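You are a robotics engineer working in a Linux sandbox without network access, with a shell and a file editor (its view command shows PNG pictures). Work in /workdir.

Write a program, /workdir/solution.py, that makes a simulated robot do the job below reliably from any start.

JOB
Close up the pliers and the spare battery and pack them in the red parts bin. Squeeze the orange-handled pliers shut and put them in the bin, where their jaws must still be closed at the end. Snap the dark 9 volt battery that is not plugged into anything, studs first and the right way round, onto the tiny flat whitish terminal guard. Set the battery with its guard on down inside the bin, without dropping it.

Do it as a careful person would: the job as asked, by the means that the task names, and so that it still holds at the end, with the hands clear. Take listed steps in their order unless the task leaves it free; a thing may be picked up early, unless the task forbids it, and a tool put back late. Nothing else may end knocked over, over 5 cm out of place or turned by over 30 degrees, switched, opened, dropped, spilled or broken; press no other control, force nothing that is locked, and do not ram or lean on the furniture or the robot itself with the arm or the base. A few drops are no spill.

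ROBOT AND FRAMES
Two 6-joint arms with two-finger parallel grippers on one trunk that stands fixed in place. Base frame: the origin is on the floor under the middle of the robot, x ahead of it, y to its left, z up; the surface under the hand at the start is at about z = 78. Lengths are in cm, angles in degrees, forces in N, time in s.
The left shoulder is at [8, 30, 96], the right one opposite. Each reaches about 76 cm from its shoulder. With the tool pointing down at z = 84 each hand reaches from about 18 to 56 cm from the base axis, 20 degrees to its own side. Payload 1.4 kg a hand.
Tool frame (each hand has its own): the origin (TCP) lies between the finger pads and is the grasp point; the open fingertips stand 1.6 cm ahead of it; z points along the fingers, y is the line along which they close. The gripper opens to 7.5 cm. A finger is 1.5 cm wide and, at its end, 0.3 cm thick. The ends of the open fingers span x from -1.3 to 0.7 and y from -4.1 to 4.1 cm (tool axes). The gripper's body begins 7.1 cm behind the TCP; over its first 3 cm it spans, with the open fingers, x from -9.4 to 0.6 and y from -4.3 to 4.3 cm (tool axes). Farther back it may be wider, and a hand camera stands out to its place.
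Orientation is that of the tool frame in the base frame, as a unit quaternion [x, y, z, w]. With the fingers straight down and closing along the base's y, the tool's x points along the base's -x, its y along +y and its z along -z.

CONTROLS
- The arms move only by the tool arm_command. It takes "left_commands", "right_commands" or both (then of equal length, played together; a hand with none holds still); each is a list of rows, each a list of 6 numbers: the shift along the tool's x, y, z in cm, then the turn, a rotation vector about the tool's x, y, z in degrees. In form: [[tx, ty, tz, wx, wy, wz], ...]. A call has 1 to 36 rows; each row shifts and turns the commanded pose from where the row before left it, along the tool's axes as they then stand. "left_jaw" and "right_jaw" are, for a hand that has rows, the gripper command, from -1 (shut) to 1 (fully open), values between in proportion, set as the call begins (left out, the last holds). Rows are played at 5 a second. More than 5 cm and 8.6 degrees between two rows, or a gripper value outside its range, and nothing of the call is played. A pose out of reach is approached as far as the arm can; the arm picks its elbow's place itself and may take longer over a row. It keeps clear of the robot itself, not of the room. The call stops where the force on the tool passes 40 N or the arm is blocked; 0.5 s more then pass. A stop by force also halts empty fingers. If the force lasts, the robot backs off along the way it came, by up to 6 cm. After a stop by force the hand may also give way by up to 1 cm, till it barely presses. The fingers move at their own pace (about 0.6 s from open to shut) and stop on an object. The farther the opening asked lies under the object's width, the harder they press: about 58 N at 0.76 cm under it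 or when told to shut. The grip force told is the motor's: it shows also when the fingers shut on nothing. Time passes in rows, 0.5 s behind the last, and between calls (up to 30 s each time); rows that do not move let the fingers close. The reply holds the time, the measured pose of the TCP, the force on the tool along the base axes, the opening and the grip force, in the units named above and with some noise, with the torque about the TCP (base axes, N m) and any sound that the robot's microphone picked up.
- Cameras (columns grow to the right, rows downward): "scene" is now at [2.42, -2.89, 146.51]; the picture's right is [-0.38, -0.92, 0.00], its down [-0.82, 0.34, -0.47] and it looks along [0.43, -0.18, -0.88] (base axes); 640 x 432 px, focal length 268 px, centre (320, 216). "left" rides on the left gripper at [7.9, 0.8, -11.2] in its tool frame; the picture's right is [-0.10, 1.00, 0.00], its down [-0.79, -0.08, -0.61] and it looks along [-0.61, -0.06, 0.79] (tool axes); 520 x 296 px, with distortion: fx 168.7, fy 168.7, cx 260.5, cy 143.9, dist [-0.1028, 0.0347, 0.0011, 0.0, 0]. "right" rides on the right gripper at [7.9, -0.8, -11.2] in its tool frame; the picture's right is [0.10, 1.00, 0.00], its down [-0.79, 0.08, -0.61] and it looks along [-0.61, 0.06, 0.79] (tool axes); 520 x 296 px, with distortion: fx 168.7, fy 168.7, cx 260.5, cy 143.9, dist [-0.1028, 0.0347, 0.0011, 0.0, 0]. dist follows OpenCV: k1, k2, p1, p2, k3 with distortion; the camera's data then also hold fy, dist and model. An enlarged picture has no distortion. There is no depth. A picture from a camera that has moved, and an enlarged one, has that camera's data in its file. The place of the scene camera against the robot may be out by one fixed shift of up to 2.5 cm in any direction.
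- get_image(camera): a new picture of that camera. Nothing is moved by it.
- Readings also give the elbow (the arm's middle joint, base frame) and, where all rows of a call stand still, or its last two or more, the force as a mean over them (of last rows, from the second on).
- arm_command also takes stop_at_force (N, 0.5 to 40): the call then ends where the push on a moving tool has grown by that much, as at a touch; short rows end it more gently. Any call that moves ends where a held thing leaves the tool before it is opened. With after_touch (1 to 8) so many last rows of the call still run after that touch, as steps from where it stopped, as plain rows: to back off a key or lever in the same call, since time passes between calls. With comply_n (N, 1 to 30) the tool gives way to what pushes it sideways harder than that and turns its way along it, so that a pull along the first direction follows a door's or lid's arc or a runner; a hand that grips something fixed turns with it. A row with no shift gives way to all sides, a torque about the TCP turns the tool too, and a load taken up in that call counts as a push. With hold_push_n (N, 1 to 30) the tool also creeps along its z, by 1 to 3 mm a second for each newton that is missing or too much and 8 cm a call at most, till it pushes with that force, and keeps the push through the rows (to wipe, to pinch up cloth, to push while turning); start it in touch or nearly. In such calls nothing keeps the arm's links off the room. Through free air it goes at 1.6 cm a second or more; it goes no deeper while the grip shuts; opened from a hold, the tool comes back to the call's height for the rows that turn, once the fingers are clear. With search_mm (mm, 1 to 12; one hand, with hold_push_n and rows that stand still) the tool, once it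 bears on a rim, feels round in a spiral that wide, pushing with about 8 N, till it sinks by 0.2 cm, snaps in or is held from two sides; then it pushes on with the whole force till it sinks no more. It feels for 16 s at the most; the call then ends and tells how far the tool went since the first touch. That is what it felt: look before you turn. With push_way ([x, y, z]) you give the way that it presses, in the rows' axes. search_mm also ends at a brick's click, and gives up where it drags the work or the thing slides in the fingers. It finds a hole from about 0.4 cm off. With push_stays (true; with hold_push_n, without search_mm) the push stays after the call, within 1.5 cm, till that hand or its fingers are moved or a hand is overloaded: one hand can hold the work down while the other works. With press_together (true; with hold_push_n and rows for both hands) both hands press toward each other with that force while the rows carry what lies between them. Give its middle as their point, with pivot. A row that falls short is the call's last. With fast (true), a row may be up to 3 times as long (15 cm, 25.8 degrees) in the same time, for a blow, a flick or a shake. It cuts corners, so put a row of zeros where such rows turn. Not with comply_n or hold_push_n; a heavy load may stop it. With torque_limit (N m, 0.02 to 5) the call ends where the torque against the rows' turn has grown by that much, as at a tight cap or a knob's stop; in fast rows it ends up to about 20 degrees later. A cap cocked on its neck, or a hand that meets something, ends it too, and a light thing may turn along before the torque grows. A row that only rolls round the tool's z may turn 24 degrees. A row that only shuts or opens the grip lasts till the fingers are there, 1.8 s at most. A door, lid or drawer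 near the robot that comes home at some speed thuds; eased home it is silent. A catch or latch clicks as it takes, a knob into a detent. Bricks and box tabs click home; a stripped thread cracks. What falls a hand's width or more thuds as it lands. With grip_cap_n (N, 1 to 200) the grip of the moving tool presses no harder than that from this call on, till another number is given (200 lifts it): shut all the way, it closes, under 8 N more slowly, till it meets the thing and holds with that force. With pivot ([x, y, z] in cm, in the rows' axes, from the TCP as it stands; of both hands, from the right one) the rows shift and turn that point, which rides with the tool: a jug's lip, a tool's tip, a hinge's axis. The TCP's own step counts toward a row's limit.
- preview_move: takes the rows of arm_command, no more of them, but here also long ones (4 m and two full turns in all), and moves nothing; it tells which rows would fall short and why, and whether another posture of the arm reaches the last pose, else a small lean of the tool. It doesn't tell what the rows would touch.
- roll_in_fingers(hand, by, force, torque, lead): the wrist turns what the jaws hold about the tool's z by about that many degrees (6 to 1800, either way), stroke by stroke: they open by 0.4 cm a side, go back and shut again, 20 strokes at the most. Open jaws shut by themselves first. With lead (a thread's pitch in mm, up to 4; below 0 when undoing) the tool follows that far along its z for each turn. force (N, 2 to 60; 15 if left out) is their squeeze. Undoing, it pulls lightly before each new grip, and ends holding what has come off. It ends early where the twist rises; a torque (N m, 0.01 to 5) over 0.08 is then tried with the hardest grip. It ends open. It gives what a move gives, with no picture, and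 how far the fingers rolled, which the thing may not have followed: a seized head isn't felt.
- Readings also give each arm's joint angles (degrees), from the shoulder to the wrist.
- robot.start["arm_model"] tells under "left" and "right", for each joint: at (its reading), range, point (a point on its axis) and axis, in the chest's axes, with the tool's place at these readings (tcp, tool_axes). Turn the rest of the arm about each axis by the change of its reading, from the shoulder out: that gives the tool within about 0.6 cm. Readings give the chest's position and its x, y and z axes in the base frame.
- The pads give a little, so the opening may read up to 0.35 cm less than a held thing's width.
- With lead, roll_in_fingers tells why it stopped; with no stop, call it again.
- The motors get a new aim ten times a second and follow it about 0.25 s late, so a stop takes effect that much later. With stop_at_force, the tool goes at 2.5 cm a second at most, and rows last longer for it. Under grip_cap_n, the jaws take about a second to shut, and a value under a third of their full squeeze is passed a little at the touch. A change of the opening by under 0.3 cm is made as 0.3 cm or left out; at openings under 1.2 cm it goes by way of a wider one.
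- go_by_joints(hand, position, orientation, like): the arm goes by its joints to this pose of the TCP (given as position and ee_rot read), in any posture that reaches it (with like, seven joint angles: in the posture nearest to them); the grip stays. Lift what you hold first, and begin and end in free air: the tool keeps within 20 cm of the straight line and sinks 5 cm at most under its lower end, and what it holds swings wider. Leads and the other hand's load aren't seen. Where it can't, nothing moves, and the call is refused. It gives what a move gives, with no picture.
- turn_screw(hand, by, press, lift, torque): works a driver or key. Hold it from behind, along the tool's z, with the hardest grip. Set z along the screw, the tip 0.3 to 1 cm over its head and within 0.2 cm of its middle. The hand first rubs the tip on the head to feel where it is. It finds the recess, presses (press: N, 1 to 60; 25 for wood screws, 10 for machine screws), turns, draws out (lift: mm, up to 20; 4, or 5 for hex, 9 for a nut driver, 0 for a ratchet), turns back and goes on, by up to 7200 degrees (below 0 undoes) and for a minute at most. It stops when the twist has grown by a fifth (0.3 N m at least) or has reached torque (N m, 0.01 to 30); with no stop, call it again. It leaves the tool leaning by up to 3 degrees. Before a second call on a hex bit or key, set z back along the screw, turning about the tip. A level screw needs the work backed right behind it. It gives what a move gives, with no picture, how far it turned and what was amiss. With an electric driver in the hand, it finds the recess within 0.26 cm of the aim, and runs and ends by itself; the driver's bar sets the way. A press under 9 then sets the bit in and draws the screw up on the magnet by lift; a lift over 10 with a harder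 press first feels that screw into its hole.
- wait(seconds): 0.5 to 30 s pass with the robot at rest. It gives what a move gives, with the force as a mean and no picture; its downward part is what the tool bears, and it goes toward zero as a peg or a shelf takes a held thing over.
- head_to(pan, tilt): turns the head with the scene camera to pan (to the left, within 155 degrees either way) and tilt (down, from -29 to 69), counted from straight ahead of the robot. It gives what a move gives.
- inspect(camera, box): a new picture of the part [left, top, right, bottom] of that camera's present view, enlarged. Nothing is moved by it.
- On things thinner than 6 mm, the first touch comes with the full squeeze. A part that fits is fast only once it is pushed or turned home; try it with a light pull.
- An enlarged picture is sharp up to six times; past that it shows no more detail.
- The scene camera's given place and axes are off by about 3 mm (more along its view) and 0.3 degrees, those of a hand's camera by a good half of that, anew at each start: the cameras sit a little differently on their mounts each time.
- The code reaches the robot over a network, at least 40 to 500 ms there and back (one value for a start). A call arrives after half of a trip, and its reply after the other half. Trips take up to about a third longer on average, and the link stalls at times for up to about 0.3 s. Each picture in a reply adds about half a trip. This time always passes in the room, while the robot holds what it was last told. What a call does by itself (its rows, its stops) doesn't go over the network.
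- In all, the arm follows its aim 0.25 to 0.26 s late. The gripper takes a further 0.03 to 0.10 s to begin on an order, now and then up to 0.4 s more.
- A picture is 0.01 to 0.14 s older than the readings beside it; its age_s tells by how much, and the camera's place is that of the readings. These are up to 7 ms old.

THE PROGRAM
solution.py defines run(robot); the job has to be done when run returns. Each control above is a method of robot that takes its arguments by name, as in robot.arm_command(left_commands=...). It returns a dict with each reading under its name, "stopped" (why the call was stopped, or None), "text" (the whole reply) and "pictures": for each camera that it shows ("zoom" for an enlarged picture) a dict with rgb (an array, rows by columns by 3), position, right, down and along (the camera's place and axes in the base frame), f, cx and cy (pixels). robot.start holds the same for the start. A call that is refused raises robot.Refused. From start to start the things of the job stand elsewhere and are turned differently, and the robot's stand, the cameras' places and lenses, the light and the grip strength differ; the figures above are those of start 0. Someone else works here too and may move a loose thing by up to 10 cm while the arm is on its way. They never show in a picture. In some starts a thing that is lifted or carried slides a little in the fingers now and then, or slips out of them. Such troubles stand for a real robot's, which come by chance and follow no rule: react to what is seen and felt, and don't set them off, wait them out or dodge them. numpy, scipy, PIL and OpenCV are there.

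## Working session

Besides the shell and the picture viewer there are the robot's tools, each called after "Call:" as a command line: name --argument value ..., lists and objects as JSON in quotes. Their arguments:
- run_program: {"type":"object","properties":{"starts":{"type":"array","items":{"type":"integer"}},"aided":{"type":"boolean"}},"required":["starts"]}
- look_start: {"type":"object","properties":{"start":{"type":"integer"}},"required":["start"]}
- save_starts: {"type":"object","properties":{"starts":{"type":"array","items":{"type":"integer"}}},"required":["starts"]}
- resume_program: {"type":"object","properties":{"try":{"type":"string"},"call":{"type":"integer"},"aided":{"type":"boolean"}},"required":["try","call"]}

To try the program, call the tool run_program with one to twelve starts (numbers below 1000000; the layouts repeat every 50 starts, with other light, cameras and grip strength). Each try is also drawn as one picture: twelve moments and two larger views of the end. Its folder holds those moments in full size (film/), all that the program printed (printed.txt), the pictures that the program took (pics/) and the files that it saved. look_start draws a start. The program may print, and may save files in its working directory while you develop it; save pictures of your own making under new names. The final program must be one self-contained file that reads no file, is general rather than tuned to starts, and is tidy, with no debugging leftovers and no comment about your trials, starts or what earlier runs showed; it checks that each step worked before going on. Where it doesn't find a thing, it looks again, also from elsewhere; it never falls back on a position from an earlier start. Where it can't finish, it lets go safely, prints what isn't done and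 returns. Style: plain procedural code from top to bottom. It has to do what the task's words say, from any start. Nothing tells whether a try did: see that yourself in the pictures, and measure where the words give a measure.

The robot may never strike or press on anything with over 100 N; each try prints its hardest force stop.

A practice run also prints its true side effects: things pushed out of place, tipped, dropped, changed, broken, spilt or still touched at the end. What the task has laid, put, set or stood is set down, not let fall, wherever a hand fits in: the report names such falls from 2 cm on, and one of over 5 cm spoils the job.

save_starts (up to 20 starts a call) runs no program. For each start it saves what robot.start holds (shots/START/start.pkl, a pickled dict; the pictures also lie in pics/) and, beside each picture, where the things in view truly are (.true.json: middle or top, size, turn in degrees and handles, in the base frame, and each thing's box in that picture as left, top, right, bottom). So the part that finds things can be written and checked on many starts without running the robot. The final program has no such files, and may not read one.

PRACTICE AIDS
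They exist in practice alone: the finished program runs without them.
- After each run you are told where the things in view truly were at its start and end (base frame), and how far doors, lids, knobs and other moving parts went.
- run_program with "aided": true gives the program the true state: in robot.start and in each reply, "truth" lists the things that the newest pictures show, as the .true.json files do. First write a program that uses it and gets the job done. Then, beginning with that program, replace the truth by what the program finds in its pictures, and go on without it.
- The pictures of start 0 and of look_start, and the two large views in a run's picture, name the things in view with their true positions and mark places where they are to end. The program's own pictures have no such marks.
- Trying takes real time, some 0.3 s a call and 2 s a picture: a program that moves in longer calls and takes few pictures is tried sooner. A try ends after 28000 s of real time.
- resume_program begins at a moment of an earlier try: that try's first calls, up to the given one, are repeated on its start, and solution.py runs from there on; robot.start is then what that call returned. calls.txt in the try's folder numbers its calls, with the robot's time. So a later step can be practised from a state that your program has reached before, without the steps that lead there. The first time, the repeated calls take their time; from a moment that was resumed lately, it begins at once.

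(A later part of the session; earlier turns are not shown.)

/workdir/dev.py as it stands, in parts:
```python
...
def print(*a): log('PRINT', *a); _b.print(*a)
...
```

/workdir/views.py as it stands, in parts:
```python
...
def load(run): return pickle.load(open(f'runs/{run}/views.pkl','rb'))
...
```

```bash
cd /workdir; cat src/e_look.py src/f_job.py
```

```text
# ---------------------------------------------------------------- looking

def correct(hand, change):
    """Sets the hand's readings right, so that what it saw at some pose comes to lie at change @ pose."""
    shift, angle = difference(reading(hand), change @ tool(hand))
    error[hand] = shift, rotation(angle)
    note({})


def sight_bin(hand, reach=2.5):
    """Sets the hand's readings right by the bin, if its camera shows enough of that. reach tells how far off they may be."""
    known = things["bin"]
    if len(outline(whole_view(hand), "bin", known)[0]) < 30 + 20 * min(reach, 3):
        return False
    view = picture_of(hand, "bin", reach)
    pose = search(view, "bin", spun("bin", known, np.arange(-2, 3) * reach * 0.6), reach)[1] if reach > 1 else known
    for _ in range(2):
        share, pose = fit(view, "bin", pose, reach * np.array((0.3, 0.3, 0.2, 0.6, 0.6, 0.6)), known, about=tool(hand)[:3, 3])
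    if share > 0.6:
        correct(hand, known @ inv(pose))
    return share > 0.6


def look(hand, name, reach=2.5, moved_itself=True):
    """Finds a thing that lies before the hand's camera anew, and sets the hand's height and tilt right by it.

    Where the thing is not taken to have moved, the rest of the difference is put down to the hand as well.
    """
    view = picture_of(hand, name, reach)
    pose = search(view, name, spun(name, things[name], (-10, -5, 0, 5, 10)), reach)[1]
    share, pose = fit(view, name, pose, (3, 3, 0.6, 0.2, 0.2, 10))
    if name == "pliers":
        share, pose = fit_opening(view, pose, (1, 1, 0.3, 0.1, 0.1, 4))
    if share < 0.55:
        raise Trouble(f"the {name} is not where it was")
    if moved_itself:
        things[name] = levelled(name, pose)
    correct(hand, things[name] @ inv(pose))
    return view


def check_grip():
    """Finds how the carried thing lies in the fingers. Gives how far it has slid."""
    name, hand, before = held["name"], held["hand"], held["pose"]
    view, axes = picture_of(hand, name, 1.0), tool(hand)[:3, [0, 2, 1]]
    spread = 0.5, 0.5, 0.2, 2, 2, 6
    share, pose = fit(view, name, things[name], spread, axes=axes, about=tool(hand)[:3, 3])
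    if share < 0.7:
        poses = [turned(things[name], rotation(axes[:, 2] * angle), tool(hand)[:3, 3]) for angle in range(-40, 41, 4)]
        again = fit(view, name, search(view, name, poses, 1.5, axes)[1], spread, axes=axes, about=tool(hand)[:3, 3])
        if again[0] > share + 0.15:
            share, pose = again
    if share < 0.45:
        raise Trouble(f"the {name} cannot be seen in the fingers")
    held.update(pose=inv(tool(hand)) @ pose, gap=gap_of(hand))
    note({})
    return norm(apply(held["pose"], shape_of(name)["points"]) - apply(before, shape_of(name)["points"]), axis=1).max()


def survey(*names):
    """Finds the bin and these things from the head, and whatever it misses from the hands."""
    park("left", "right")
    for name in names:
        things.pop(name, None)
    before = things.get("bin")
    view = picture("scene", GRID.reshape(-1, 3))
    for name in ("bin", *names):
        find(view, name)
    if "bin" not in things:
        raise Trouble("the bin cannot be found")
    for name in set(things) - {"bin", *names, held.get("name")}:
        things[name] = things["bin"] @ inv(before) @ things[name]
    for hand in SIDE:
        sight_bin(hand, 6.0)
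    for hand in SIDE:
        for name in [name for name in names if name not in things]:
            find(picture(hand, GRID.reshape(-1, 3)), name)
    map_free_table(picture("scene", GRID.reshape(-1, 3)))
    for name in set(names) - set(things):
        raise Trouble(f"the {name} cannot be found")


# ---------------------------------------------------------------- handling

SHUT = 3            # degrees of opening up to which the pliers count as shut


def close_round(name, hand, grip, width):
    """Brings the open fingers down round a thing and shuts them."""
    park(other_hand(hand))
    set_gap(hand, min(width + PLAY_TO_GRIP, FULL_GAP))
    travel(hand, raised(on_floor(things[name] @ grip), HOVER))
    look(hand, name, moved_itself=sight_bin(hand))
    if rooms(name, things[name][None], [(hand, grip, width, 0)])[0, 0] < -0.3:
        raise Trouble(f"the {name} lies where the {hand} hand has no room")
    settle(hand, raised(on_floor(things[name] @ grip), HOVER - 1))
    look(hand, name, 0.7)
    if lower(hand, on_floor(things[name] @ grip)) > (0.25 if name == "guard" else 0.5):
        rise(hand)
        raise Trouble(f"the fingers did not get down beside the {name}")
    set_gap(hand, 0, 20 if name == "guard" else 200)


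def open_and_rise(hand, play):
    held.clear()
    set_gap(hand, min(gap_of(hand) + play, FULL_GAP))
    rise(hand)


def pick_up(name, hand, grip, width):
    close_round(name, hand, grip, width)
    if not 1.2 < gap_of(hand) < width + 0.5:
        open_and_rise(hand, 2 * PLAY_TO_GRIP)
        raise Trouble(f"the fingers did not shut on the {name}")
    pose = inv(tool(hand)) @ things[name]
    pose = squared(pose, (0, 1, 0), apply(pose, grip[:3, 3]))
    held.update(name=name, hand=hand, gap=gap_of(hand), pose=moved(pose, apply(pose, grip[:3, 3]) * (0, -1, 0)))
    rise(hand)
    check_grip()


def set_down(goal):
    """Lowers the carried thing till it bears on what is under it, lets go and looks whether it has stayed."""
    name, hand = held["name"], held["hand"]
    settle(hand, raised(goal, HOVER) @ inv(held["pose"]))
    if abs(lower(hand, goal @ inv(held["pose"]), beyond=1.2)) > 1.15:
        rise(hand)
        raise Trouble(f"the {name} did not come down where it should")
    things[name] = levelled(name, things[name])
    open_and_rise(hand, PLAY_TO_LEAVE + 0.2 if in_bin(name, goal) else PLAY_TO_GRIP)
    look(hand, name, 1.5)


def bring_over(name, goals, left_out=()):
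    """Carries a thing till it hangs over one of the goals, gripping it anew on the way where need be. Gives that goal."""
    for _ in range(12):
        hand, grip, width, goal, final = choose(name, goals(name), left_out)
        if not held:
            pick_up(name, hand, grip, width)
        elif name == "battery" and not state["studs seen"]:
            look_at_studs()
        elif travel(hand, raised(goal, HOVER) @ grip) and check_grip() < 0.8:
            if final:
                return goal
            set_down(goal)
    raise Trouble(f"the {name} could not be brought into place")


def look_at_studs():
    """Turns the battery's studs toward the other hand's camera, and its frame so that the small stud lies toward +x."""
    hand = held["hand"]
    eye = whole_view(other_hand(hand))["pose"][:3, 3]
    places = GRID[::8, ::8][state["free"][::8, ::8] > 5]
    poses = frame(dice.choice(places, 20000) + np.outer(dice.uniform(6, 20, 20000), (0, 0, 1)), Rotation.random(20000, dice).as_matrix())
    rays = poses[:, :3, 3] - eye
    facing = (rays * poses[:, :3, 2]).sum(1) / norm(rays, axis=1)
    q, slack = joints(hand, poses @ inv(held["pose"]))
    cost = norm(rays, axis=1) / 20 - 4 * facing + poses[:, 2, 3] / 10 + abs(q - joints(hand, tool(hand))[0]).max(1) / 60
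    good = np.flatnonzero((facing > 0.75) & (slack > 8) & (norm(rays, axis=1) > 25))
    good = good[room_to_pass(hand, poses[good] @ inv(held["pose"])) > AMPLE]
    if not len(good):
        raise Trouble("the battery's studs cannot be turned toward a camera")
    travel(hand, poses[good[cost[good].argmin()]] @ inv(held["pose"]))
    check_grip()
    view = picture_of(other_hand(hand), "battery", 2.5)
    state["studs seen"] = True


# ---------------------------------------------------------------- the job

def squeeze_pliers():
    grips = grips_of("jaws")
    worth = enough(rooms("pliers", things["pliers"][None], grips)[:, 0]) - [grip[3] for grip in grips]
    hand, grip, width, _ = grips[worth.argmax()]
    close_round("pliers", hand, grip, width)
    state["opening"] = 0
    open_and_rise(hand, PLAY_TO_GRIP)
    look(hand, "pliers", 1.5)
    if state["opening"] > SHUT:
        raise Trouble("the pliers did not shut")


def pack_pliers():
    if state["opening"] > SHUT:
        squeeze_pliers()
    if held or not in_bin("pliers", things["pliers"]):
        set_down(bring_over("pliers", goals_in_bin))
    if state["opening"] > SHUT or not in_bin("pliers", things["pliers"]):
        raise Trouble("the pliers do not lie shut in the bin")


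def goals_on_guard(_):
    return raised(things["guard"], GUARD_TOP + 0.2)[None], np.zeros(1)


def press(hand, goal):
    """Presses straight down till there is a snap or the push is firm, and takes the push off again."""
    before, depth = link[hand + "_contact_force"][2], 0.0
    while link.get("heard") != "snap" and abs(link[hand + "_contact_force"][2] - before) < 28 and depth < 5.5:
        height = tool(hand)[2, 3] - goal[2, 3]
        command(hand, raised(goal, height - 0.3))
        depth += 0.3
    for _ in range(round(depth / 0.5)):
        height = tool(hand)[2, 3] - goal[2, 3]
        command(hand, raised(goal, height + 0.5))


def snap_battery():
    bring_over("battery", goals_on_guard, ("guard",))
    hand, planned = held["hand"], things["guard"]
    find_ring(look(hand, "guard", moved_itself=sight_bin(hand)))
    if apart(planned, things["guard"]) > 8:
        raise Trouble("the guard lies the other way round")
    for height in (2.0, 0.8):
        settle(hand, raised(goals_on_guard("battery")[0][0], height) @ inv(held["pose"]))
        look(hand, "guard", 0.5)
        check_grip()
    goal = goals_on_guard("battery")[0][0] @ inv(held["pose"])
    lower(hand, goal, beyond=1.0)
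    picture_of(hand, "battery", 1.0)
    press(hand, goal)
    picture_of(hand, "battery", 1.0)
    rise(hand)
    state["guarded"] = True
    things.pop("guard")
    check_grip()


def pack_battery():
    if held or not in_bin("battery", things["battery"]):
        set_down(bring_over("battery", goals_in_bin))


def begin(robot):
    link["robot"] = robot
    note(robot.start)
    state.update({"opening": PLIERS_OPEN, "face": 1, "guarded": False, "studs seen": False, "head error": 0.0})
    for hand in SIDE:
        error[hand], aim[hand], wanted[hand] = (np.zeros(3), np.eye(3)), reading(hand), reading(hand)
        cameras[hand] = dict(as_view(robot.start["pictures"][hand], inv(reading(hand))), camera=hand)
    note(robot.head_to(pan=0, tilt=57))
    cameras["scene"] = dict(as_view(robot.get_image(camera="scene")["pictures"]["scene"], np.eye(4)), camera="scene")


def run(robot):
    begin(robot)
    steps = [(pack_pliers, "pliers", "the pliers are not packed shut"), (snap_battery, "guard", "the guard is not on the battery"),
             (pack_battery, "battery", "the battery is not packed")]
    for _ in range(2):
        try:
            survey(*[name for name in ("pliers", "battery", "guard") if name in [step[1] for step in steps] and name != held.get("name")])
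            while steps:
                steps[0][0]()
                steps.pop(0)
            break
        except (Trouble, robot.Refused) as trouble:
            print(f"Trouble: {trouble}.")
    park("left", "right")
    print("Not done: " + "; ".join(step[2] for step in steps) + "." if steps else "Done.")
```

```bash
cd /workdir; cat dev.py build.sh lg.sh views.py; ls; ls runs | tail -30
```

```text
# ================================================================ development hooks
import pickle as _pickle, time as _time, copy as _copy, builtins as _b, traceback as _tb
np.set_printoptions(precision=2, suppress=True, linewidth=190)
_LOG = open('log.txt', 'w'); _T = {}; _N = [0]; _C = {}
_NAMES = {'bin': 'red parts bin', 'battery': 'spare 9 volt battery', 'guard': 'battery terminal guard', 'pliers': 'orange combination pliers'}
def log(*a): _b.print(f"[{link.get('clock', 0):.0f}]", *a, file=_LOG, flush=True)
def print(*a): log('PRINT', *a); _b.print(*a)
def _yaw(X): return float(np.degrees(np.arctan2(X[1, 0], X[0, 0])))
def _d(X): return f"{X[:3, 3]} y{_yaw(X):.1f} t{np.degrees(np.arccos(np.clip(X[2, 2], -1, 1))):.1f}"
def _tr(n):
    t = _T.get(_NAMES[n], {}); s = f"{t.get('centre')} y{t.get('yaw')} t{t.get('tilt')}"
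    if n == 'pliers' and 'pliers handle' in _T: s += f" pivot {_T['pliers handle'].get('pivot')} open {_T['pliers handle'].get('now')}"
    return s
class _Robot:
    def __init__(s, r): s.r = r; s.start = r.start; s.Refused = r.Refused; s.see(r.start)
    def see(s, reply):
        for t in reply.get('truth', []): _T[t['name']] = t
        return reply
    def __getattr__(s, k):
        def call(**kw):
            t = _time.time(); r = s.see(getattr(s.r, k)(**kw)); _N[0] += 1
            _C.setdefault(k, []).append(_time.time() - t)
            odd = [l for l in r.get('text', '').split('\n') if not l.startswith(('left_', 'right_', 'clock', 'chest', 'head pan', 'truth')) and 'joints allow' not in l and k != 'inspect']
            if odd: log('  text', _N[0], ' | '.join(odd)[:300])
            if r.get('stopped') or r.get('heard'): log('  !!', k, _N[0], r.get('stopped'), r.get('heard'))
            return r
        return call
_views = []
def _snapshot(view, tag):
    _views.append({'tag': tag, 'view': {k: v for k, v in view.items() if isinstance(k, str)}, 'things': _copy.deepcopy(things), 'state': {k: v for k, v in state.items() if k != 'free'},
                   'held': _copy.deepcopy(held), 'error': _copy.deepcopy(error), 'T': _copy.deepcopy({k: v for k, v in _T.items() if k in _NAMES.values() or k == 'pliers handle'}),
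                   'link': {k: v for k, v in link.items() if k not in ('robot', 'pictures', 'truth', 'arm_model')}, 'call': _N[0]})
_picture = picture
def picture(camera, points, margin=0.0):
    v = _picture(camera, points, margin); _snapshot(v, camera); v['n'] = len(_views) - 1
    return v
_fit = fit
def fit(view, name, pose, spread, prior=None, axes=ON_TABLE, about=None):
    share, out = _fit(view, name, pose, spread, prior, axes, about)
    if 'n' in view: _views[view['n']].setdefault('fits', []).append((name, share, out, state['opening'], state['guarded']))
    if view['camera'] != 'scene': log(f"   fit #{view.get('n')} {view['camera']} {name} {share:.2f} moved {difference(pose, out)[0]} {difference(pose, out)[1]}")
    return share, out
def _wrap(name, after=None, before=None):
    f = globals()[name]
    def g(*a, **k):
        if before: log(name, before(*a, **k))
        r = f(*a, **k)
        if after: log(name, '->', after(r, *a, **k))
        return r
    globals()[name] = g
_err = lambda h: f"err {error[h][0]} {rotation_vector(error[h][1])}"
_wrap('find', lambda r, v, n: f"{n} {_d(things[n]) if n in things else None} open {state['opening']} head {state['head error']:.2f} TRUE {_tr(n)}")
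_wrap('sight_bin', lambda r, h, *a: f"{h} {r} {_err(h)}")
_wrap('look', lambda r, h, n, *a, **k: f"{h} {n} {_d(things[n])} {_err(h)} TRUE {_tr(n)}")
_wrap('check_grip', lambda r: f"slid {r:.2f} gap {held['gap']} in tool {held['pose'][:3, 3]} now {_d(things[held['name']])} TRUE {_tr(held['name'])}")
_wrap('route', lambda r, h, g: f"{h} to {g[:3, 3]} q {joints(h, g)[0][0].round()} least {r[1]:.2f} top {r[0][:, 2, 3].max():.0f} call {_N[0]}")
_wrap('lower', lambda r, h, g, *a, **k: f"{h} height {r:.2f} off {difference(g, tool(h))[0]} {difference(g, tool(h))[1]} F {link[h + '_contact_force']}")
_wrap('set_gap', lambda r, h, g, *a, **k: f"{h} {g:.1f}: {gap_of(h)} force {link[h + '_gripper_force']}")
_wrap('choose', lambda r, n, *a, **k: f"{n} {r[0]} width {r[2]} grip z {r[1][:3, 2]} goal {_d(r[3])} final {r[4]}")
_command = command
def command(hand, poses):
    try: _command(hand, poses)
    finally:
        if _V[0]: log(f"     c {tool(hand)[:3, 3]} r {difference(_V[1], tool(hand))[1]} F {link[hand + '_contact_force']} gap {gap_of(hand)} strain {strain(hand)} el {link[hand + '_joint angles'][3]}")
_V = [0, None]
def _verbose(name):
    f = globals()[name]
    def g(h, goal, *a, **k):
        _V[:] = 1, goal; log(name, 'goal', goal[:3, 3])
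        try: return f(h, goal, *a, **k)
        finally: _V[0] = 0
    globals()[name] = g
_verbose('press'); _verbose('lower')
_run = globals().get('run')
def run(robot):
    t0 = _time.time()
    try: (globals().get('experiment') or _run)(_Robot(robot))
    except Exception: log(_tb.format_exc()); _b.print(_tb.format_exc())
    finally:
        log('END calls', _N[0], 'real', round(_time.time() - t0), 'cpu', round(_time.process_time()), {k: (len(v), round(float(np.mean(v)), 2)) for k, v in _C.items()})
        for n in _NAMES: log('  truth', n, _tr(n))
        _pickle.dump(_views, open('views.pkl', 'wb'))
#!/bin/bash
# ./build.sh        -> p.py (the program) and solution.py (program + dev hooks [+ experiment file])
# ./build.sh final  -> solution.py = the program alone
cd /workdir; cat src/*.py > p.py
if [ "$1" = final ]; then cp p.py solution.py; else cat p.py dev.py $1 > solution.py; fi
#!/bin/bash
# lg.sh run from_time [to_time] [v]
grep -v "text [0-9]* [a-z]* joints allow" runs/$1/log.txt | awk -v a=$2 -v b=${3:-9999} '{t=substr($1,2)+0; if (t>=a && t<=b) print}' | { if [ "$4" = v ]; then cat; else grep -v "fit #\|     c \|lower goal\|sight_bin\|set_gap"; fi; } | sed 's/  */ /g' | cut -c1-${W:-210}
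"""python3 views.py run cols width [indices]  -> v/a.png with the last fit of each picture drawn"""
from off import *
def restore(V):
    things.clear();things.update(V['things']);state.update(V['state']);held.clear();held.update(V['held']);error.update(V['error']);link.update(V['link'])
    return dict(V['view'])
def load(run): return pickle.load(open(f'runs/{run}/views.pkl','rb'))
if __name__=='__main__':
    ims=[]
    for run in sys.argv[1].split(','):
      Vs=load(run)
      for i in [int(a) for a in sys.argv[4:]] or range(len(Vs)):
        if i>=len(Vs):continue
        V=Vs[i];v=restore(V);im=v['rgb'].copy();tag=f"{run[-2:]}#{i} {V['tag']}"
        if V.get('fits'):
            n,sh,X,state['opening'],state['guarded']=max(V['fits'],key=lambda f:f[1]);draw(v,n,X,im);tag+=f" {n} {sh:.2f}"
        cv2.putText(im,tag,(4,22),0,0.7,(0,255,255),2);ims.append(im)
    sheet(ims,int(sys.argv[2]),int(sys.argv[3]))
bak
build.sh
dev.py
e1.py
e2.py
e3.py
e4.py
e5.py
e6.py
e7.py
err.pkl
fitbin0.py
kin.py
lg.sh
lib0.py
lib1.py
lib2.py
log.txt
mont.py
o1.txt
o2.txt
off.py
old
p.py
pics
runs
shots
show.py
solution.py
src
start0
t1.py
t10.py
t11.py
t12.py
t13.py
t14.py
t15.py
t16.py
t17.py
t2.py
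t3.py
t4.py
t5.py
t6.py
t7.py
t8.py
t9.py
tab.py
top.py
v
views.py
vis.py
x1.py
x2.py
002_start1
004_start0
005_start1
006_start16
006_start8
007_start9
008_start9
009_start9
010_start12
011_start8
012_start2
012_start28
012_start31
012_start6
013_start32
014_start0
014_start7
015_start0
015_start13
015_start7
016_start0
016_start1
016_start12
016_start14
016_start22
016_start7
```

View /workdir/start0/pics/000_scene.png

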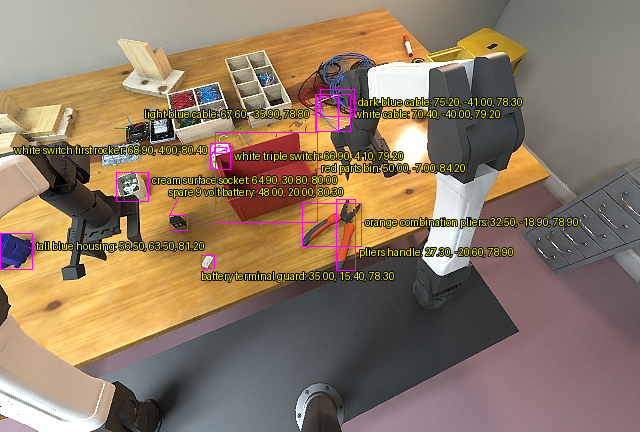

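```bash
cd /workdir; grep -n "press goal" runs/016_*/log.txt; ls runs/016_start7; cat off.py
```

```text
runs/016_start0/log.txt:340:[230] press goal [33.89 15.09 83.13]
runs/016_start1/log.txt:345:[221] press goal [39.48 15.94 83.37]
runs/016_start7/log.txt:316:[184] press goal [42.21  9.73 83.26]
calls.txt
film
film.png
log.txt
pics
printed.txt
solution.py
views.pkl
"""offline helpers"""
import json,time,pickle,sys
import p
from p import *
np.set_printoptions(precision=1,suppress=True,linewidth=190)
NAMES={'bin':'red parts bin','battery':'spare 9 volt battery','guard':'battery terminal guard'}
def truth_of(T):
    fl=lambda c,y:frame([c[0],c[1],78],turn('z',y))
    W={n:fl(T[k]['centre'],T[k]['yaw']) for n,k in NAMES.items() if k in T}
    if 'pliers handle' in T:W['pliers']=fl(T['pliers handle']['pivot'],T['orange combination pliers']['yaw']+15)
    return W
def truth(s):
    T={}
    for c in ('scene','left','right'):
        for t in json.load(open(f'shots/{s}/pics/000_{c}.true.json'))['things']: T[t['name']]=t
    return truth_of(T)
def reset():
    things.clear();held.clear();state.update({'opening':30,'face':1,'guarded':False,'head error':0.})
    for h in SIDE: error[h]=(np.zeros(3),np.eye(3))
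def yaw(X): return np.degrees(np.arctan2(X[1,0],X[0,0]))
def draw(view,name,pose,im=None,col=(0,255,0)):
    im=view['rgb'].copy() if im is None else im
    for u in project(view,outline(view,name,pose)[0]): cv2.circle(im,(int(round(u[0])),int(round(u[1]))),1,col,-1)
    return im
def sheet(ims,cols,w=320,out='v/a.png'):
    ims=[cv2.resize(i,(w,int(w*0.62)),interpolation=cv2.INTER_AREA) for i in ims];ims+=[ims[0]*0]*(-len(ims)%cols)
    cv2.imwrite(out,np.vstack([np.hstack(ims[i:i+cols]) for i in range(0,len(ims),cols)])[...,::-1])
class Crop:
    def __init__(s,pics):s.pics=pics
    def inspect(s,camera,box):
        c=s.pics[camera];H,W=c['rgb'].shape[:2];k=min(W/(box[2]-box[0]),2.5)
        M=np.array([[k,0,-k*box[0]],[0,k,-k*box[1]]],float)
        return {'pictures':{'zoom':dict(c,rgb=cv2.warpAffine(c['rgb'],M,(int(k*(box[2]-box[0])),int(k*(box[3]-box[1]))),flags=cv2.INTER_CUBIC),f=c['f']*k,cx=k*(c['cx']-box[0]),cy=k*(c['cy']-box[1]))}}
```

```bash
cd /workdir; cat shots/0/pics/000_scene.true.json | python3 -c "
import json,sys
d=json.load(sys.stdin)
for t in (d if isinstance(d,list) else d.get('things',d)):
    if any(k in t['name'] for k in ('batt','guard','pliers','bin')): print(t)
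"; cat x2.py | head -60
```

```text
{'name': 'pliers handle', 'centre': [27.3, -20.6, 78.9], 'moves': 'turns', 'axis': [0.0, 0.0, 1.0], 'pivot': [33.0, -23.3, 78.9], 'now': 30.0, 'shut_open': [0.0, 30.0], 'box': [336, 199, 355, 270]}
{'name': 'orange combination pliers', 'centre': [32.5, -18.9, 78.9], 'size': [20.3, 5.8, 1.8], 'yaw': -66.0, 'tilt': 0, 'foot_top_z': [78.0, 79.8], 'box': [302, 203, 361, 246]}
{'name': 'battery terminal guard', 'centre': [35.0, 15.4, 78.3], 'size': [3.0, 2.0, 0.6], 'yaw': 137.0, 'tilt': 0, 'foot_top_z': [78.0, 78.6], 'box': [201, 255, 214, 268]}
{'name': 'spare 9 volt battery', 'centre': [48.0, 20.0, 80.3], 'size': [2.6, 1.7, 4.6], 'yaw': -90.0, 'tilt': 0, 'foot_top_z': [78.0, 82.7], 'box': [169, 215, 187, 230]}
{'name': 'red parts bin', 'centre': [50.0, -7.0, 84.2], 'size': [15.0, 23.5, 12.5], 'yaw': 0.0, 'tilt': 0, 'foot_top_z': [78.0, 90.5], 'handles': [[50.0, -18.4, 84.5]], 'box': [215, 132, 317, 222]}
def experiment(robot):
    begin(robot)
    survey()
    h='right';data=[];B=things['bin']
    def go(X):
        note(robot.go_by_joints(hand=h,position=X[:3,3].tolist(),orientation=Rotation.from_matrix(X[:3,:3]).as_quat().tolist()))
    def rec(tag,X,seen):
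        data.append(dict(tag=tag,cmd=X,read=reading(h),q=link[h+'_joint angles'],seen=tool(h) if seen else None,F=link[h+'_contact_force']))
    n=0
    while n<18:
        X=frame((dice.uniform(28,58),dice.uniform(-38,5),dice.uniform(97,104)),turn('x',dice.uniform(-25,25))@turn('y',dice.uniform(-25,10))@pointing(dice.uniform(-100,150),dice.uniform(-10,35)))
        if joints(h,as_seen(h,X))[1][0]<6: continue
        v=dict(cameras[h],pose=X@cameras[h]['pose'])
        u=project(v,apply(B,bin_shape()['points']))
        if ((u>10).all(1)&(u<(510,230)).all(1)).mean()<0.8: continue
        n+=1;go(X);rec('pose',X,sight_bin(h,4.0))
    # open loop up and down at a stretched pose, away from the bin
    error[h]=(np.zeros(3),np.eye(3))
    for q in ([-5,56,40,72,15,-65],[-5,64,25,74,15,-65]):
        X=tool_poses(h,np.array(q,float))[0];go(X);rec('go',X,False)
        for dz in [-1]*5+[1]*4:
            step=X[:3,:3].T@(0,0,dz);X=raised(X,dz)
            note(robot.arm_command(right_commands=[[*step,0,0,0]]));rec('step',X,False)
    _pickle.dump((data,B,robot.start['arm_model']),open('data.pkl','wb'))
```

```bash
cd /workdir; W=200 ./lg.sh 016_start7 165 215 v | grep -v "fit #"; echo; W=200 ./lg.sh 016_start0 215 256 v | grep -v "fit #"
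```

```text
[167] check_grip -> slid 0.11 gap 2.53 in tool [1.34 0.01 4.52] now [ 37.83 -20.05 96.44] y-114.1 t67.6 TRUE [40.4, -17.9, 96.6] y-117.0 t67
[167] choose -> battery left width 2.53 grip z [ 0.01 0.34 -0.94] goal [42.31 9.86 78.6 ] y-62.7 t0.0 final True
[167] route -> left to [42.04 9.74 87.3 ] q [-29. 29. 91. 47. 15. -56.] least 3.43 top 99 call 166
[174] check_grip -> slid 0.14 gap 2.53 in tool [1.3 0.12 4.46] now [42.27 10. 82.87] y-62.6 t0.7 TRUE [43.5, 10.7, 85.2] y-63.0 t1
[174] sight_bin -> left True err [-1.41 -0.8 0.09] [ 1.85 -0.13 -1.42]
[174] look -> left guard [42.29 9.89 78. ] y-62.7 t0.0 err [-1.4 -0.8 -0.16] [ 1.84 -0.11 -1.42] TRUE [44.0, 10.8, 78.3] y-63.0 t0
[177] look -> left guard [42.34 9.92 78. ] y-62.8 t0.0 err [-1.4 -0.8 -0.09] [ 1.84 -0.11 -1.42] TRUE [44.0, 10.8, 78.3] y-63.0 t0
[177] check_grip -> slid 0.02 gap 2.53 in tool [1.32 0.13 4.46] now [42.34 9.84 80.64] y-62.7 t0.3 TRUE [43.9, 10.7, 83.0] y-62.0 t1
[178] look -> left guard [42.36 9.95 78. ] y-62.1 t0.0 err [-1.4 -0.8 -0.04] [ 1.85 -0.11 -1.42] TRUE [44.0, 10.8, 78.3] y-63.0 t0
[178] check_grip -> slid 0.04 gap 2.53 in tool [1.31 0.14 4.48] now [42.22 9.91 79.47] y-62.6 t0.3 TRUE [43.9, 10.8, 81.8] y-62.0 t1
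[178] lower goal [42.21 9.73 83.26]
[179] c [42.14 9.75 83.82] r [ 0.25 0.11 -0.49] F [-2.1, -0.6, 0.5] gap 2.53 strain [ 0.07 0.16 -0.4 ] el 92.9
[180] c [42.03 9.78 83.35] r [ 0.46 0.64 -0.32] F [-2.4, -0.4, 0.2] gap 2.53 strain [ 0.25 0.12 -0.23] el 92.9
[181] c [42.43 9.68 83.26] r [-0.05 -0.33 -0.21] F [1.3, -1.0, 2.3] gap 2.53 strain [ 0.05 0.17 -0.43] el 93.2
[182] c [42.42 9.68 83.24] r [-0.1 -0.37 0.15] F [0.6, -0.2, 3.6] gap 2.53 strain [-0.15 0.21 -0.71] el 93.2
[183] c [42.41 9.68 83.23] r [-0.11 -0.35 0.12] F [2.2, -2.0, 4.1] gap 2.53 strain [-0.35 0.26 -1. ] el 93.4
[184] c [42.39 9.67 83.21] r [-0.11 -0.35 0.12] F [1.0, -1.9, 7.2] gap 2.53 strain [-0.52 0.31 -1.27] el 93.4
[184] c [42.33 9.68 83.27] r [-0.2 -0.37 -0.01] F [-2.6, 2.4, 1.6] gap 2.53 strain [-0.61 0.35 -0.59] el 93.6
[184] lower -> left height -0.05 off [ 0.12 -0.05 0.01] [-0.2 -0.37 -0.01] F [-2.6, 2.4, 1.6]
[184] press goal [42.21 9.73 83.26]
[185] c [42.33 9.66 83.26] r [-0.2 -0.37 -0.01] F [1.0, -1.0, 3.3] gap 2.53 strain [-0.75 0.43 -0.91] el 93.7
[186] c [42.32 9.68 83.24] r [-0.33 -0.4 0.08] F [-0.6, 0.6, 2.6] gap 2.53 strain [-0.86 0.49 -1.18] el 93.9
[187] c [42.31 9.68 83.22] r [-0.22 -0.37 0.1 ] F [-3.5, 1.6, 3.8] gap 2.53 strain [-0.98 0.54 -1.46] el 93.9
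[188] c [42.31 9.67 83.22] r [-0.22 -0.37 0.1 ] F [1.2, -1.2, 5.2] gap 2.53 strain [-1.09 0.61 -1.75] el 93.9
[188] c [42.28 9.72 83.16] r [-0.22 -0.37 0.1 ] F [-0.1, -1.3, 8.3] gap 2.53 strain [-1.17 0.62 -1.98] el 93.9
[189] c [42.28 9.69 83.14] r [-0.1 -0.23 -0.09] F [-4.3, 2.3, 7.9] gap 2.53 strain [-1.26 0.67 -2.25] el 93.5
[190] c [42.29 9.7 83.13] r [-0.1 -0.23 -0.09] F [-2.1, 0.4, 9.5] gap 2.53 strain [-1.35 0.71 -2.53] el 93.5
[191] c [42.3 9.71 83.11] r [-0.1 -0.23 -0.09] F [-2.2, 0.2, 10.6] gap 2.53 strain [-1.45 0.74 -2.8 ] el 93.6
[192] c [42.3 9.7 83.09] r [-0.12 -0.12 -0.09] F [-0.5, -0.6, 12.6] gap 2.53 strain [-1.56 0.78 -3.07] el 93.6
[192] c [42.3 9.69 83.08] r [-0.1 -0.23 -0.09] F [1.7, -1.2, 15.0] gap 2.53 strain [-1.66 0.82 -3.35] el 93.7
[193] c [42.28 9.67 83.07] r [-0.07 -0.34 -0.1 ] F [1.4, -0.6, 14.7] gap 2.53 strain [-1.75 0.89 -3.62] el 93.8
[194] c [42.27 9.66 83.04] r [-0.11 -0.23 0.02] F [-1.8, 0.2, 14.5] gap 2.53 strain [-1.83 0.97 -3.88] el 93.8
[195] c [42.29 9.69 83.02] r [-0.11 -0.23 0.02] F [-2.8, 1.3, 16.2] gap 2.53 strain [-1.93 1.02 -4.15] el 93.8
[196] c [42.3 9.68 83.02] r [-0.11 -0.23 0.02] F [-1.2, -0.5, 17.6] gap 2.53 strain [-2.04 1.08 -4.44] el 93.8
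[196] c [42.3 9.67 82.99] r [-0.03 -0.1 0.04] F [-4.2, 1.4, 18.8] gap 2.53 strain [-2.15 1.15 -4.69] el 93.6
[197] c [42.29 9.68 82.99] r [-0.11 -0.23 0.02] F [0.0, -0.3, 19.9] gap 2.53 strain [-2.25 1.2 -4.97] el 93.7
[198] c [42.28 9.69 82.98] r [-0. -0.21 0.03] F [-3.9, 0.6, 20.7] gap 2.53 strain [-2.35 1.26 -5.24] el 93.7
[199] c [42.28 9.68 82.97] r [-0. -0.21 0.03] F [-0.6, -0.5, 22.4] gap 2.53 strain [-2.44 1.31 -5.52] el 93.8
[200] c [42.26 9.69 82.94] r [-0.1 -0.23 -0.09] F [-5.2, 1.2, 22.8] gap 2.53 strain [-2.52 1.36 -5.77] el 94.0
[200] c [42.27 9.7 82.97] r [-0.1 -0.23 -0.09] F [-6.4, 0.7, 21.4] gap 2.53 strain [-2.51 1.37 -5.29] el 93.9
[201] c [42.27 9.69 83. ] r [-0.1 -0.23 -0.09] F [-2.4, 1.4, 18.8] gap 2.53 strain [-2.52 1.4 -4.83] el 93.9
[202] c [42.27 9.71 83.03] r [-0.1 -0.23 -0.09] F [-2.6, -0.7, 17.0] gap 2.53 strain [-2.52 1.4 -4.38] el 93.9
[203] c [42.29 9.71 83.04] r [ 0.18 0.09 -0.05] F [-3.1, 0.7, 13.6] gap 2.53 strain [-2.55 1.41 -3.9 ] el 93.2
[204] c [42.28 9.7 83.07] r [-0.07 0.15 -0.08] F [-3.1, 0.8, 13.1] gap 2.53 strain [-2.55 1.41 -3.44] el 93.2
[204] c [42.31 9.7 83.16] r [ 0.07 0.06 -0.07] F [3.4, -2.5, 11.3] gap 2.53 strain [-2.59 1.42 -3.03] el 93.2
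[205] c [42.28 9.74 83.18] r [ 0.04 0.17 -0.06] F [3.7, -2.6, 8.6] gap 2.53 strain [-2.59 1.39 -2.55] el 93.3
[206] c [42.21 9.79 83.17] r [ 0.02 0.28 -0.06] F [1.2, -1.8, 6.0] gap 2.53 strain [-2.53 1.32 -2.05] el 93.3
[207] c [42.19 9.77 83.19] r [0.06 0.27 0.43] F [1.2, -0.3, 3.8] gap 2.53 strain [-2.46 1.26 -1.59] el 93.3
[208] c [41.86 9.97 83.22] r [0.36 0.92 0.53] F [3.7, -3.7, 4.5] gap 2.53 strain [-2.06 1. -1.14] el 93.3
[209] c [41.79 10.02 83.24] r [0.46 1.08 0.42] F [-2.1, 0.7, 1.1] gap 2.53 strain [-1.6 0.69 -0.7 ] el 93.3
[213] check_grip -> slid 0.56 gap 2.53 in tool [0.92 0.02 4.4 ] now [42.27 10.27 82.73] y-63.2 t7.3 TRUE [43.5, 11.1, 84.8] y-62.0 t2
[213] choose -> battery left width 2.53 grip z [-0.03 0.19 -0.98] goal [33. 9. 78.4] y150.0 t0.0 final False
[213] route -> left to [32.86 9.01 86.89] q [-37. 18. 108. 50. -12. 80.] least 3.55 top 87 call 225

[217] look -> left guard [33.96 15.1 78. ] y138.6 t0.0 err [-0.61 -0.83 -0.09] [ 3.89 -2.05 -3.11] TRUE [35.0, 15.4, 78.3] y137.0 t0
[217] check_grip -> slid 0.41 gap 2.53 in tool [ 0.23 -0.03 4.48] now [33.61 14.85 80.32] y138.2 t6.6 TRUE [35.0, 15.5, 82.9] y138.0 t1
[219] look -> left guard [33.83 14.95 78. ] y138.2 t0.0 err [-0.61 -0.83 0.15] [ 3.89 -2.05 -3.11] TRUE [35.0, 15.4, 78.3] y137.0 t0
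[219] check_grip -> slid 0.13 gap 2.53 in tool [ 0.11 -0.01 4.54] now [33.96 14.9 79.53] y138.3 t1.2 TRUE [35.3, 15.6, 82.0] y138.0 t6
[219] lower goal [33.89 15.09 83.13]
[221] c [33.85 15.13 83.82] r [-0.13 0.06 0.12] F [2.2, -0.8, -0.8] gap 2.53 strain [ 0.13 -0.08 0.28] el 119.3
[222] c [33.86 15.11 83.74] r [-0.04 -0.15 -0.04] F [1.0, -0.6, -0.6] gap 2.53 strain [ 0.15 -0.1 0.07] el 119.5
[223] c [33.87 15.07 83.64] r [-0.04 -0.15 -0.04] F [-1.0, 0.5, 0.2] gap 2.53 strain [ 0.17 -0.08 -0.13] el 119.5
[224] c [34.01 15.02 83.47] r [-0.26 -0.23 0.01] F [-3.0, 1.9, 1.0] gap 2.53 strain [ 0.05 -0.01 -0.25] el 119.5
[225] c [34.03 15.03 83.32] r [-0.17 -0.45 0.01] F [-1.1, 1.0, 2.1] gap 2.53 strain [-0.09 0.05 -0.4 ] el 119.8
[226] c [33.89 15.09 82.97] r [ 0.23 0.09 -0.04] F [-0.9, 1.1, 1.1] gap 2.53 strain [-0.1 0.05 -0.35] el 120.0
[227] c [33.88 15.06 82.92] r [ 0.23 0.09 -0.04] F [1.2, 1.0, 3.0] gap 2.53 strain [-0.09 0.08 -0.6 ] el 120.0
[228] c [33.88 15.1 82.89] r [ 0.16 -0.06 0.12] F [1.3, -0.3, 6.9] gap 2.53 strain [-0.08 0.06 -0.85] el 120.1
[229] c [33.88 15.1 82.87] r [ 0.16 -0.06 0.12] F [0.9, -1.0, 9.6] gap 2.53 strain [-0.07 0.04 -1.12] el 120.1
[230] c [33.91 15.16 82.86] r [ 0.16 -0.06 0.12] F [-2.2, 0.1, 10.5] gap 2.53 strain [-0.09 -0.03 -1.4 ] el 120.2
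[230] c [33.88 15.11 82.91] r [ 0.17 -0.06 -0.04] F [-0.9, -0.4, 5.2] gap 2.53 strain [-0.08 -0.06 -0.7 ] el 120.1
[230] lower -> left height -0.27 off [-0.01 0.02 -0.22] [ 0.17 -0.06 -0.04] F [-0.9, -0.4, 5.2]
[230] press goal [33.89 15.09 83.13]
[232] c [33.91 15.15 82.89] r [ 0.02 0. -0.04] F [-1.3, -0.1, 6.7] gap 2.53 strain [-0.11 -0.12 -1.01] el 120.1
[233] c [33.87 15.08 82.85] r [ 0.02 0. -0.14] F [-2.0, 1.0, 10.1] gap 2.53 strain [-0.09 -0.12 -1.26] el 120.1
[234] c [33.89 15.13 82.84] r [0.01 0. 0.12] F [-1.3, -0.5, 12.6] gap 2.53 strain [-0.09 -0.16 -1.54] el 120.2
[235] c [33.92 15.13 82.85] r [0.01 0. 0.12] F [-1.8, 0.3, 13.2] gap 2.53 strain [-0.12 -0.21 -1.83] el 120.2
[236] c [33.89 15.08 82.82] r [0.01 0. 0.12] F [-2.5, 1.7, 15.5] gap 2.53 strain [-0.12 -0.2 -2.09] el 120.2
[236] c [33.92 15.13 82.81] r [0.01 0. 0.12] F [-3.8, 0.2, 19.9] gap 2.53 strain [-0.16 -0.25 -2.36] el 120.2
[237] c [33.86 15.07 82.78] r [ 0.16 -0.06 0.12] F [-4.6, 2.3, 19.5] gap 2.53 strain [-0.13 -0.24 -2.62] el 120.2
[238] c [33.92 15.12 82.75] r [ 0.27 -0.01 0.12] F [-6.4, 1.0, 22.1] gap 2.53 strain [-0.17 -0.28 -2.88] el 120.1
[239] c [33.91 15.11 82.74] r [ 0.27 -0.01 0.12] F [-4.2, 1.4, 23.8] gap 2.53 strain [-0.19 -0.31 -3.15] el 120.1
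[240] c [33.91 15.11 82.72] r [ 0.27 -0.01 0.12] F [-4.7, 1.1, 26.1] gap 2.53 strain [-0.21 -0.34 -3.42] el 120.2
[241] c [33.89 15.08 82.7 ] r [ 0.42 -0.08 0.12] F [-4.9, 2.7, 27.1] gap 2.53 strain [-0.21 -0.34 -3.68] el 120.2
[242] c [33.88 15.14 82.64] r [ 0.31 -0.12 0.12] F [-4.7, 1.4, 28.0] gap 2.53 strain [-0.21 -0.41 -3.91] el 120.4
[243] c [33.8 15.22 82.39] r [0.59 0.12 0.07] F [-6.7, 0.4, 29.3] gap 2.53 strain [-0.13 -0.56 -3.95] el 120.4
[244] c [33.79 15.2 82.36] r [0.59 0.12 0.07] F [-7.0, 2.9, 32.0] gap 2.53 strain [-0.04 -0.68 -4.2 ] el 120.4
[245] c [33.8 15.2 82.35] r [0.59 0.12 0.07] F [-9.0, 2.0, 33.5] gap 2.53 strain [ 0.05 -0.82 -4.47] el 120.4
[246] c [33.8 15.21 82.37] r [ 0.54 0.23 -0.14] F [-8.9, 1.3, 29.5] gap 2.53 strain [ 0.14 -0.92 -3.97] el 120.4
[247] c [33.91 15.13 82.65] r [ 0.17 -0.06 -0.14] F [-7.1, 1.4, 26.4] gap 2.53 strain [ 0.13 -0.93 -3.76] el 120.3
[248] c [33.98 15.14 82.72] r [-0.35 -0.02 0.01] F [-4.5, 1.4, 25.6] gap 2.53 strain [ 0.04 -0.95 -3.33] el 120.4
[249] c [34.04 15.1 82.77] r [-0.41 -0.17 -0.14] F [-4.7, 1.8, 21.0] gap 2.53 strain [-0.11 -0.93 -2.9 ] el 120.4
[250] c [34.1 15.05 82.79] r [-0.57 -0.37 -0.15] F [-2.1, 0.3, 16.5] gap 2.53 strain [-0.32 -0.85 -2.45] el 120.4
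[251] c [34.15 15.02 82.82] r [-0.68 -0.41 0.01] F [-0.3, -0.3, 14.0] gap 2.53 strain [-0.58 -0.75 -2.01] el 120.4
[252] c [34.09 14.89 82.86] r [-0.63 -0.52 -0.4 ] F [-0.4, 1.7, 10.5] gap 2.53 strain [-0.78 -0.53 -1.58] el 120.4
[252] c [34.09 14.89 82.89] r [-0.7 -0.66 -0.51] F [-0.1, 0.4, 5.9] gap 2.53 strain [-0.97 -0.31 -1.15] el 120.5
[253] c [34.06 14.93 82.89] r [-0.59 -0.62 -0.25] F [0.4, 0.7, 1.8] gap 2.53 strain [-1.14 -0.14 -0.69] el 120.4
```

```bash
cd /workdir; ls runs/010_start12; cat runs/010_start12/printed.txt | tail -40 | cut -c1-220; grep -n "snap\|hold_push" runs/010_start12/solution.py | head; grep -n "hold_push" runs/010_start12/calls.txt | cut -c1-250
```

```text
calls.txt
data.pkl
film
film.png
log.txt
pics
printed.txt
solution.py
105:    r=shift(robot,h,[0,0,0],15,hold_push_n=25,push_way=[float(v) for v in pose(h)[1].T@[0,0,-1]]);print('press',st(h),tr(BAT),tr(GUARD));print(r['text'])
```

```bash
cd /workdir; tail -30 runs/010_start12/log.txt | cut -c1-330; sed -n 85,112p runs/010_start12/solution.py | cut -c1-260
```

```text
{'centre': [36.6, 5.5, 81.1], 'yaw': -140.0, 'tilt': 2, 'foot_top_z': [78.7, 83.4]} {'centre': [36.8, 5.4, 78.3], 'yaw': -140.0, 'tilt': 0, 'foot_top_z': [78.0, 78.6]}
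left to [36.41  4.47 82.77] err [ 0.1  -0.07  0.02] [-0.17 -0.29  0.13] F [-4.6, 2.7, -0.1] None t 23.4
{'centre': [36.8, 5.4, 81.4], 'yaw': -140.0, 'tilt': 1, 'foot_top_z': [79.0, 83.7]} {'centre': [36.8, 5.4, 78.3], 'yaw': -140.0, 'tilt': 0, 'foot_top_z': [78.0, 78.6]}
touch [36.61  4.27 82.34] gap 2.56 gf 51.6 F [-0.2, -0.1, -0.6] M [-0.03, 0.03, -0.03] t 26.3 stopped in row 7 (left hand): the force on the tool changed by as much as was asked; the commanded pose now lies on the row's line, as far along as the tool got {'centre': [37.0, 5.3, 80.9], 'yaw': -140.0, 'tilt': 1, 'foot_top_z': [78.5
press [39.34  1.86 81.94] gap 2.54 gf 50.7 F [-5.4, 4.1, 23.1] M [0.44, 0.54, 0.03] t 30.8 None {'centre': [39.9, 2.8, 80.7], 'yaw': -141.0, 'tilt': 3, 'foot_top_z': [78.4, 83.1]} {'centre': [40.0, 2.8, 78.3], 'yaw': -142.0, 'tilt': 0, 'foot_top_z': [78.0, 78.6]}
clock: 30.8
left_position: [39.34, 1.86, 81.94]
left_ee_rot: [0.413, 0.862, -0.12, 0.27]
left_contact_force: [-5.4, 4.1, 23.1]
left_mean force: [-3.49, 2.73, 17.06]
left_moment: [0.44, 0.54, 0.03]
left_finger_gap: 2.54
left_gripper_force: 50.7
left_joint angles: [38.9, 26.5, 0.0, 114.8, 4.7, 84.0, -10.4]
left_elbow: [16.69, 21.4, 119.6]
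right_position: [39.69, -30.06, 88.46]
right_ee_rot: [0.001, 1.0, 0.004, 0.0]
right_contact_force: [0.5, -0.6, 0.6]
right_mean force: [0.09, -0.13, -0.01]
right_moment: [0.0, -0.01, 0.01]
right_finger_gap: 7.5
right_gripper_force: 0.1
right_joint angles: [-0.2, 26.7, 0.0, 93.4, 59.9, 89.6, -0.2]
right_elbow: [19.91, -30.1, 119.61]
left joints allow a turn about the tool's z of: [110.0, -130.0]
chest position: [-0.03, 0.0, 96.0]
chest axes: [[1.0, 0.0, 0.0004], [0.0, 1.0, -0.0001], [-0.0004, 0.0001, 1.0]]
head pan, tilt: [10.0, 56.9]
heard: snap
[38.84  2.3  82.2 ] gap 2.54 gf 49.9 F [-0.5, 0.6, 3.2] M [-0.15, 0.04, 0.0] t 32.9 None {'centre': [39.3, 3.3, 80.8], 'yaw': -141.0, 'tilt': 1, 'foot_top_z': [78.4, 83.1]} {'centre': [39.4, 3.3, 78.3], 'yaw': -142.0, 'tilt': 1, 'foot_top_z': [78.0, 78.6]}
    R=down(0,-25)
    move(robot,h,b+[-2,0,7],R,tries=1,jaw=0.6)
    grab('b0',b,35)
    move(robot,h,b+[0,0,1.5],R,tries=3)
    grab('b1',b,30)
    shift(robot,h,[0,0,0],4,left_jaw=-1);print(st(h),tr(BAT))
    move(robot,h,b+[0,0,6],R,tries=1)
    grab('b2',pose(h)[0]-[0,0,1.5],30)
    dy=(T[GUARD]['yaw']-T[BAT]['yaw']+180)%360-180
    R=Rz(dy)@R
    move(robot,h,[g[0],g[1],86],R,tries=2);print(st(h),tr(BAT))
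    grab('g0',g+[0,0,3],45,True)
    for z in (83.0,81.4):
      for k in range(4):
        p,R=pose(h)
        e=np.array([g[0],g[1],z])-T[BAT]['centre']
        move(robot,h,p+e,Rz((T[GUARD]['yaw']-T[BAT]['yaw']+180)%360-180)@R);print(tr(BAT),tr(GUARD))
      grab('g%d'%z,g+[0,0,2],30,True)
    r=shift(robot,h,[0,0,-1.5],10,stop_at_force=4);print('touch',st(h),tr(BAT),tr(GUARD))
    grab('t',g+[0,0,2],30,True)
    r=shift(robot,h,[0,0,0],15,hold_push_n=25,push_way=[float(v) for v in pose(h)[1].T@[0,0,-1]]);print('press',st(h),tr(BAT),tr(GUARD));print(r['text'])
    grab('p',g+[0,0,2],30,True)
    shift(robot,h,[0,0,4],4);print(st(h),tr(BAT),tr(GUARD))
    grab('l',pose(h)[0]-[0,0,2],30,True)
    pickle.dump(D,open('data.pkl','wb'))
```

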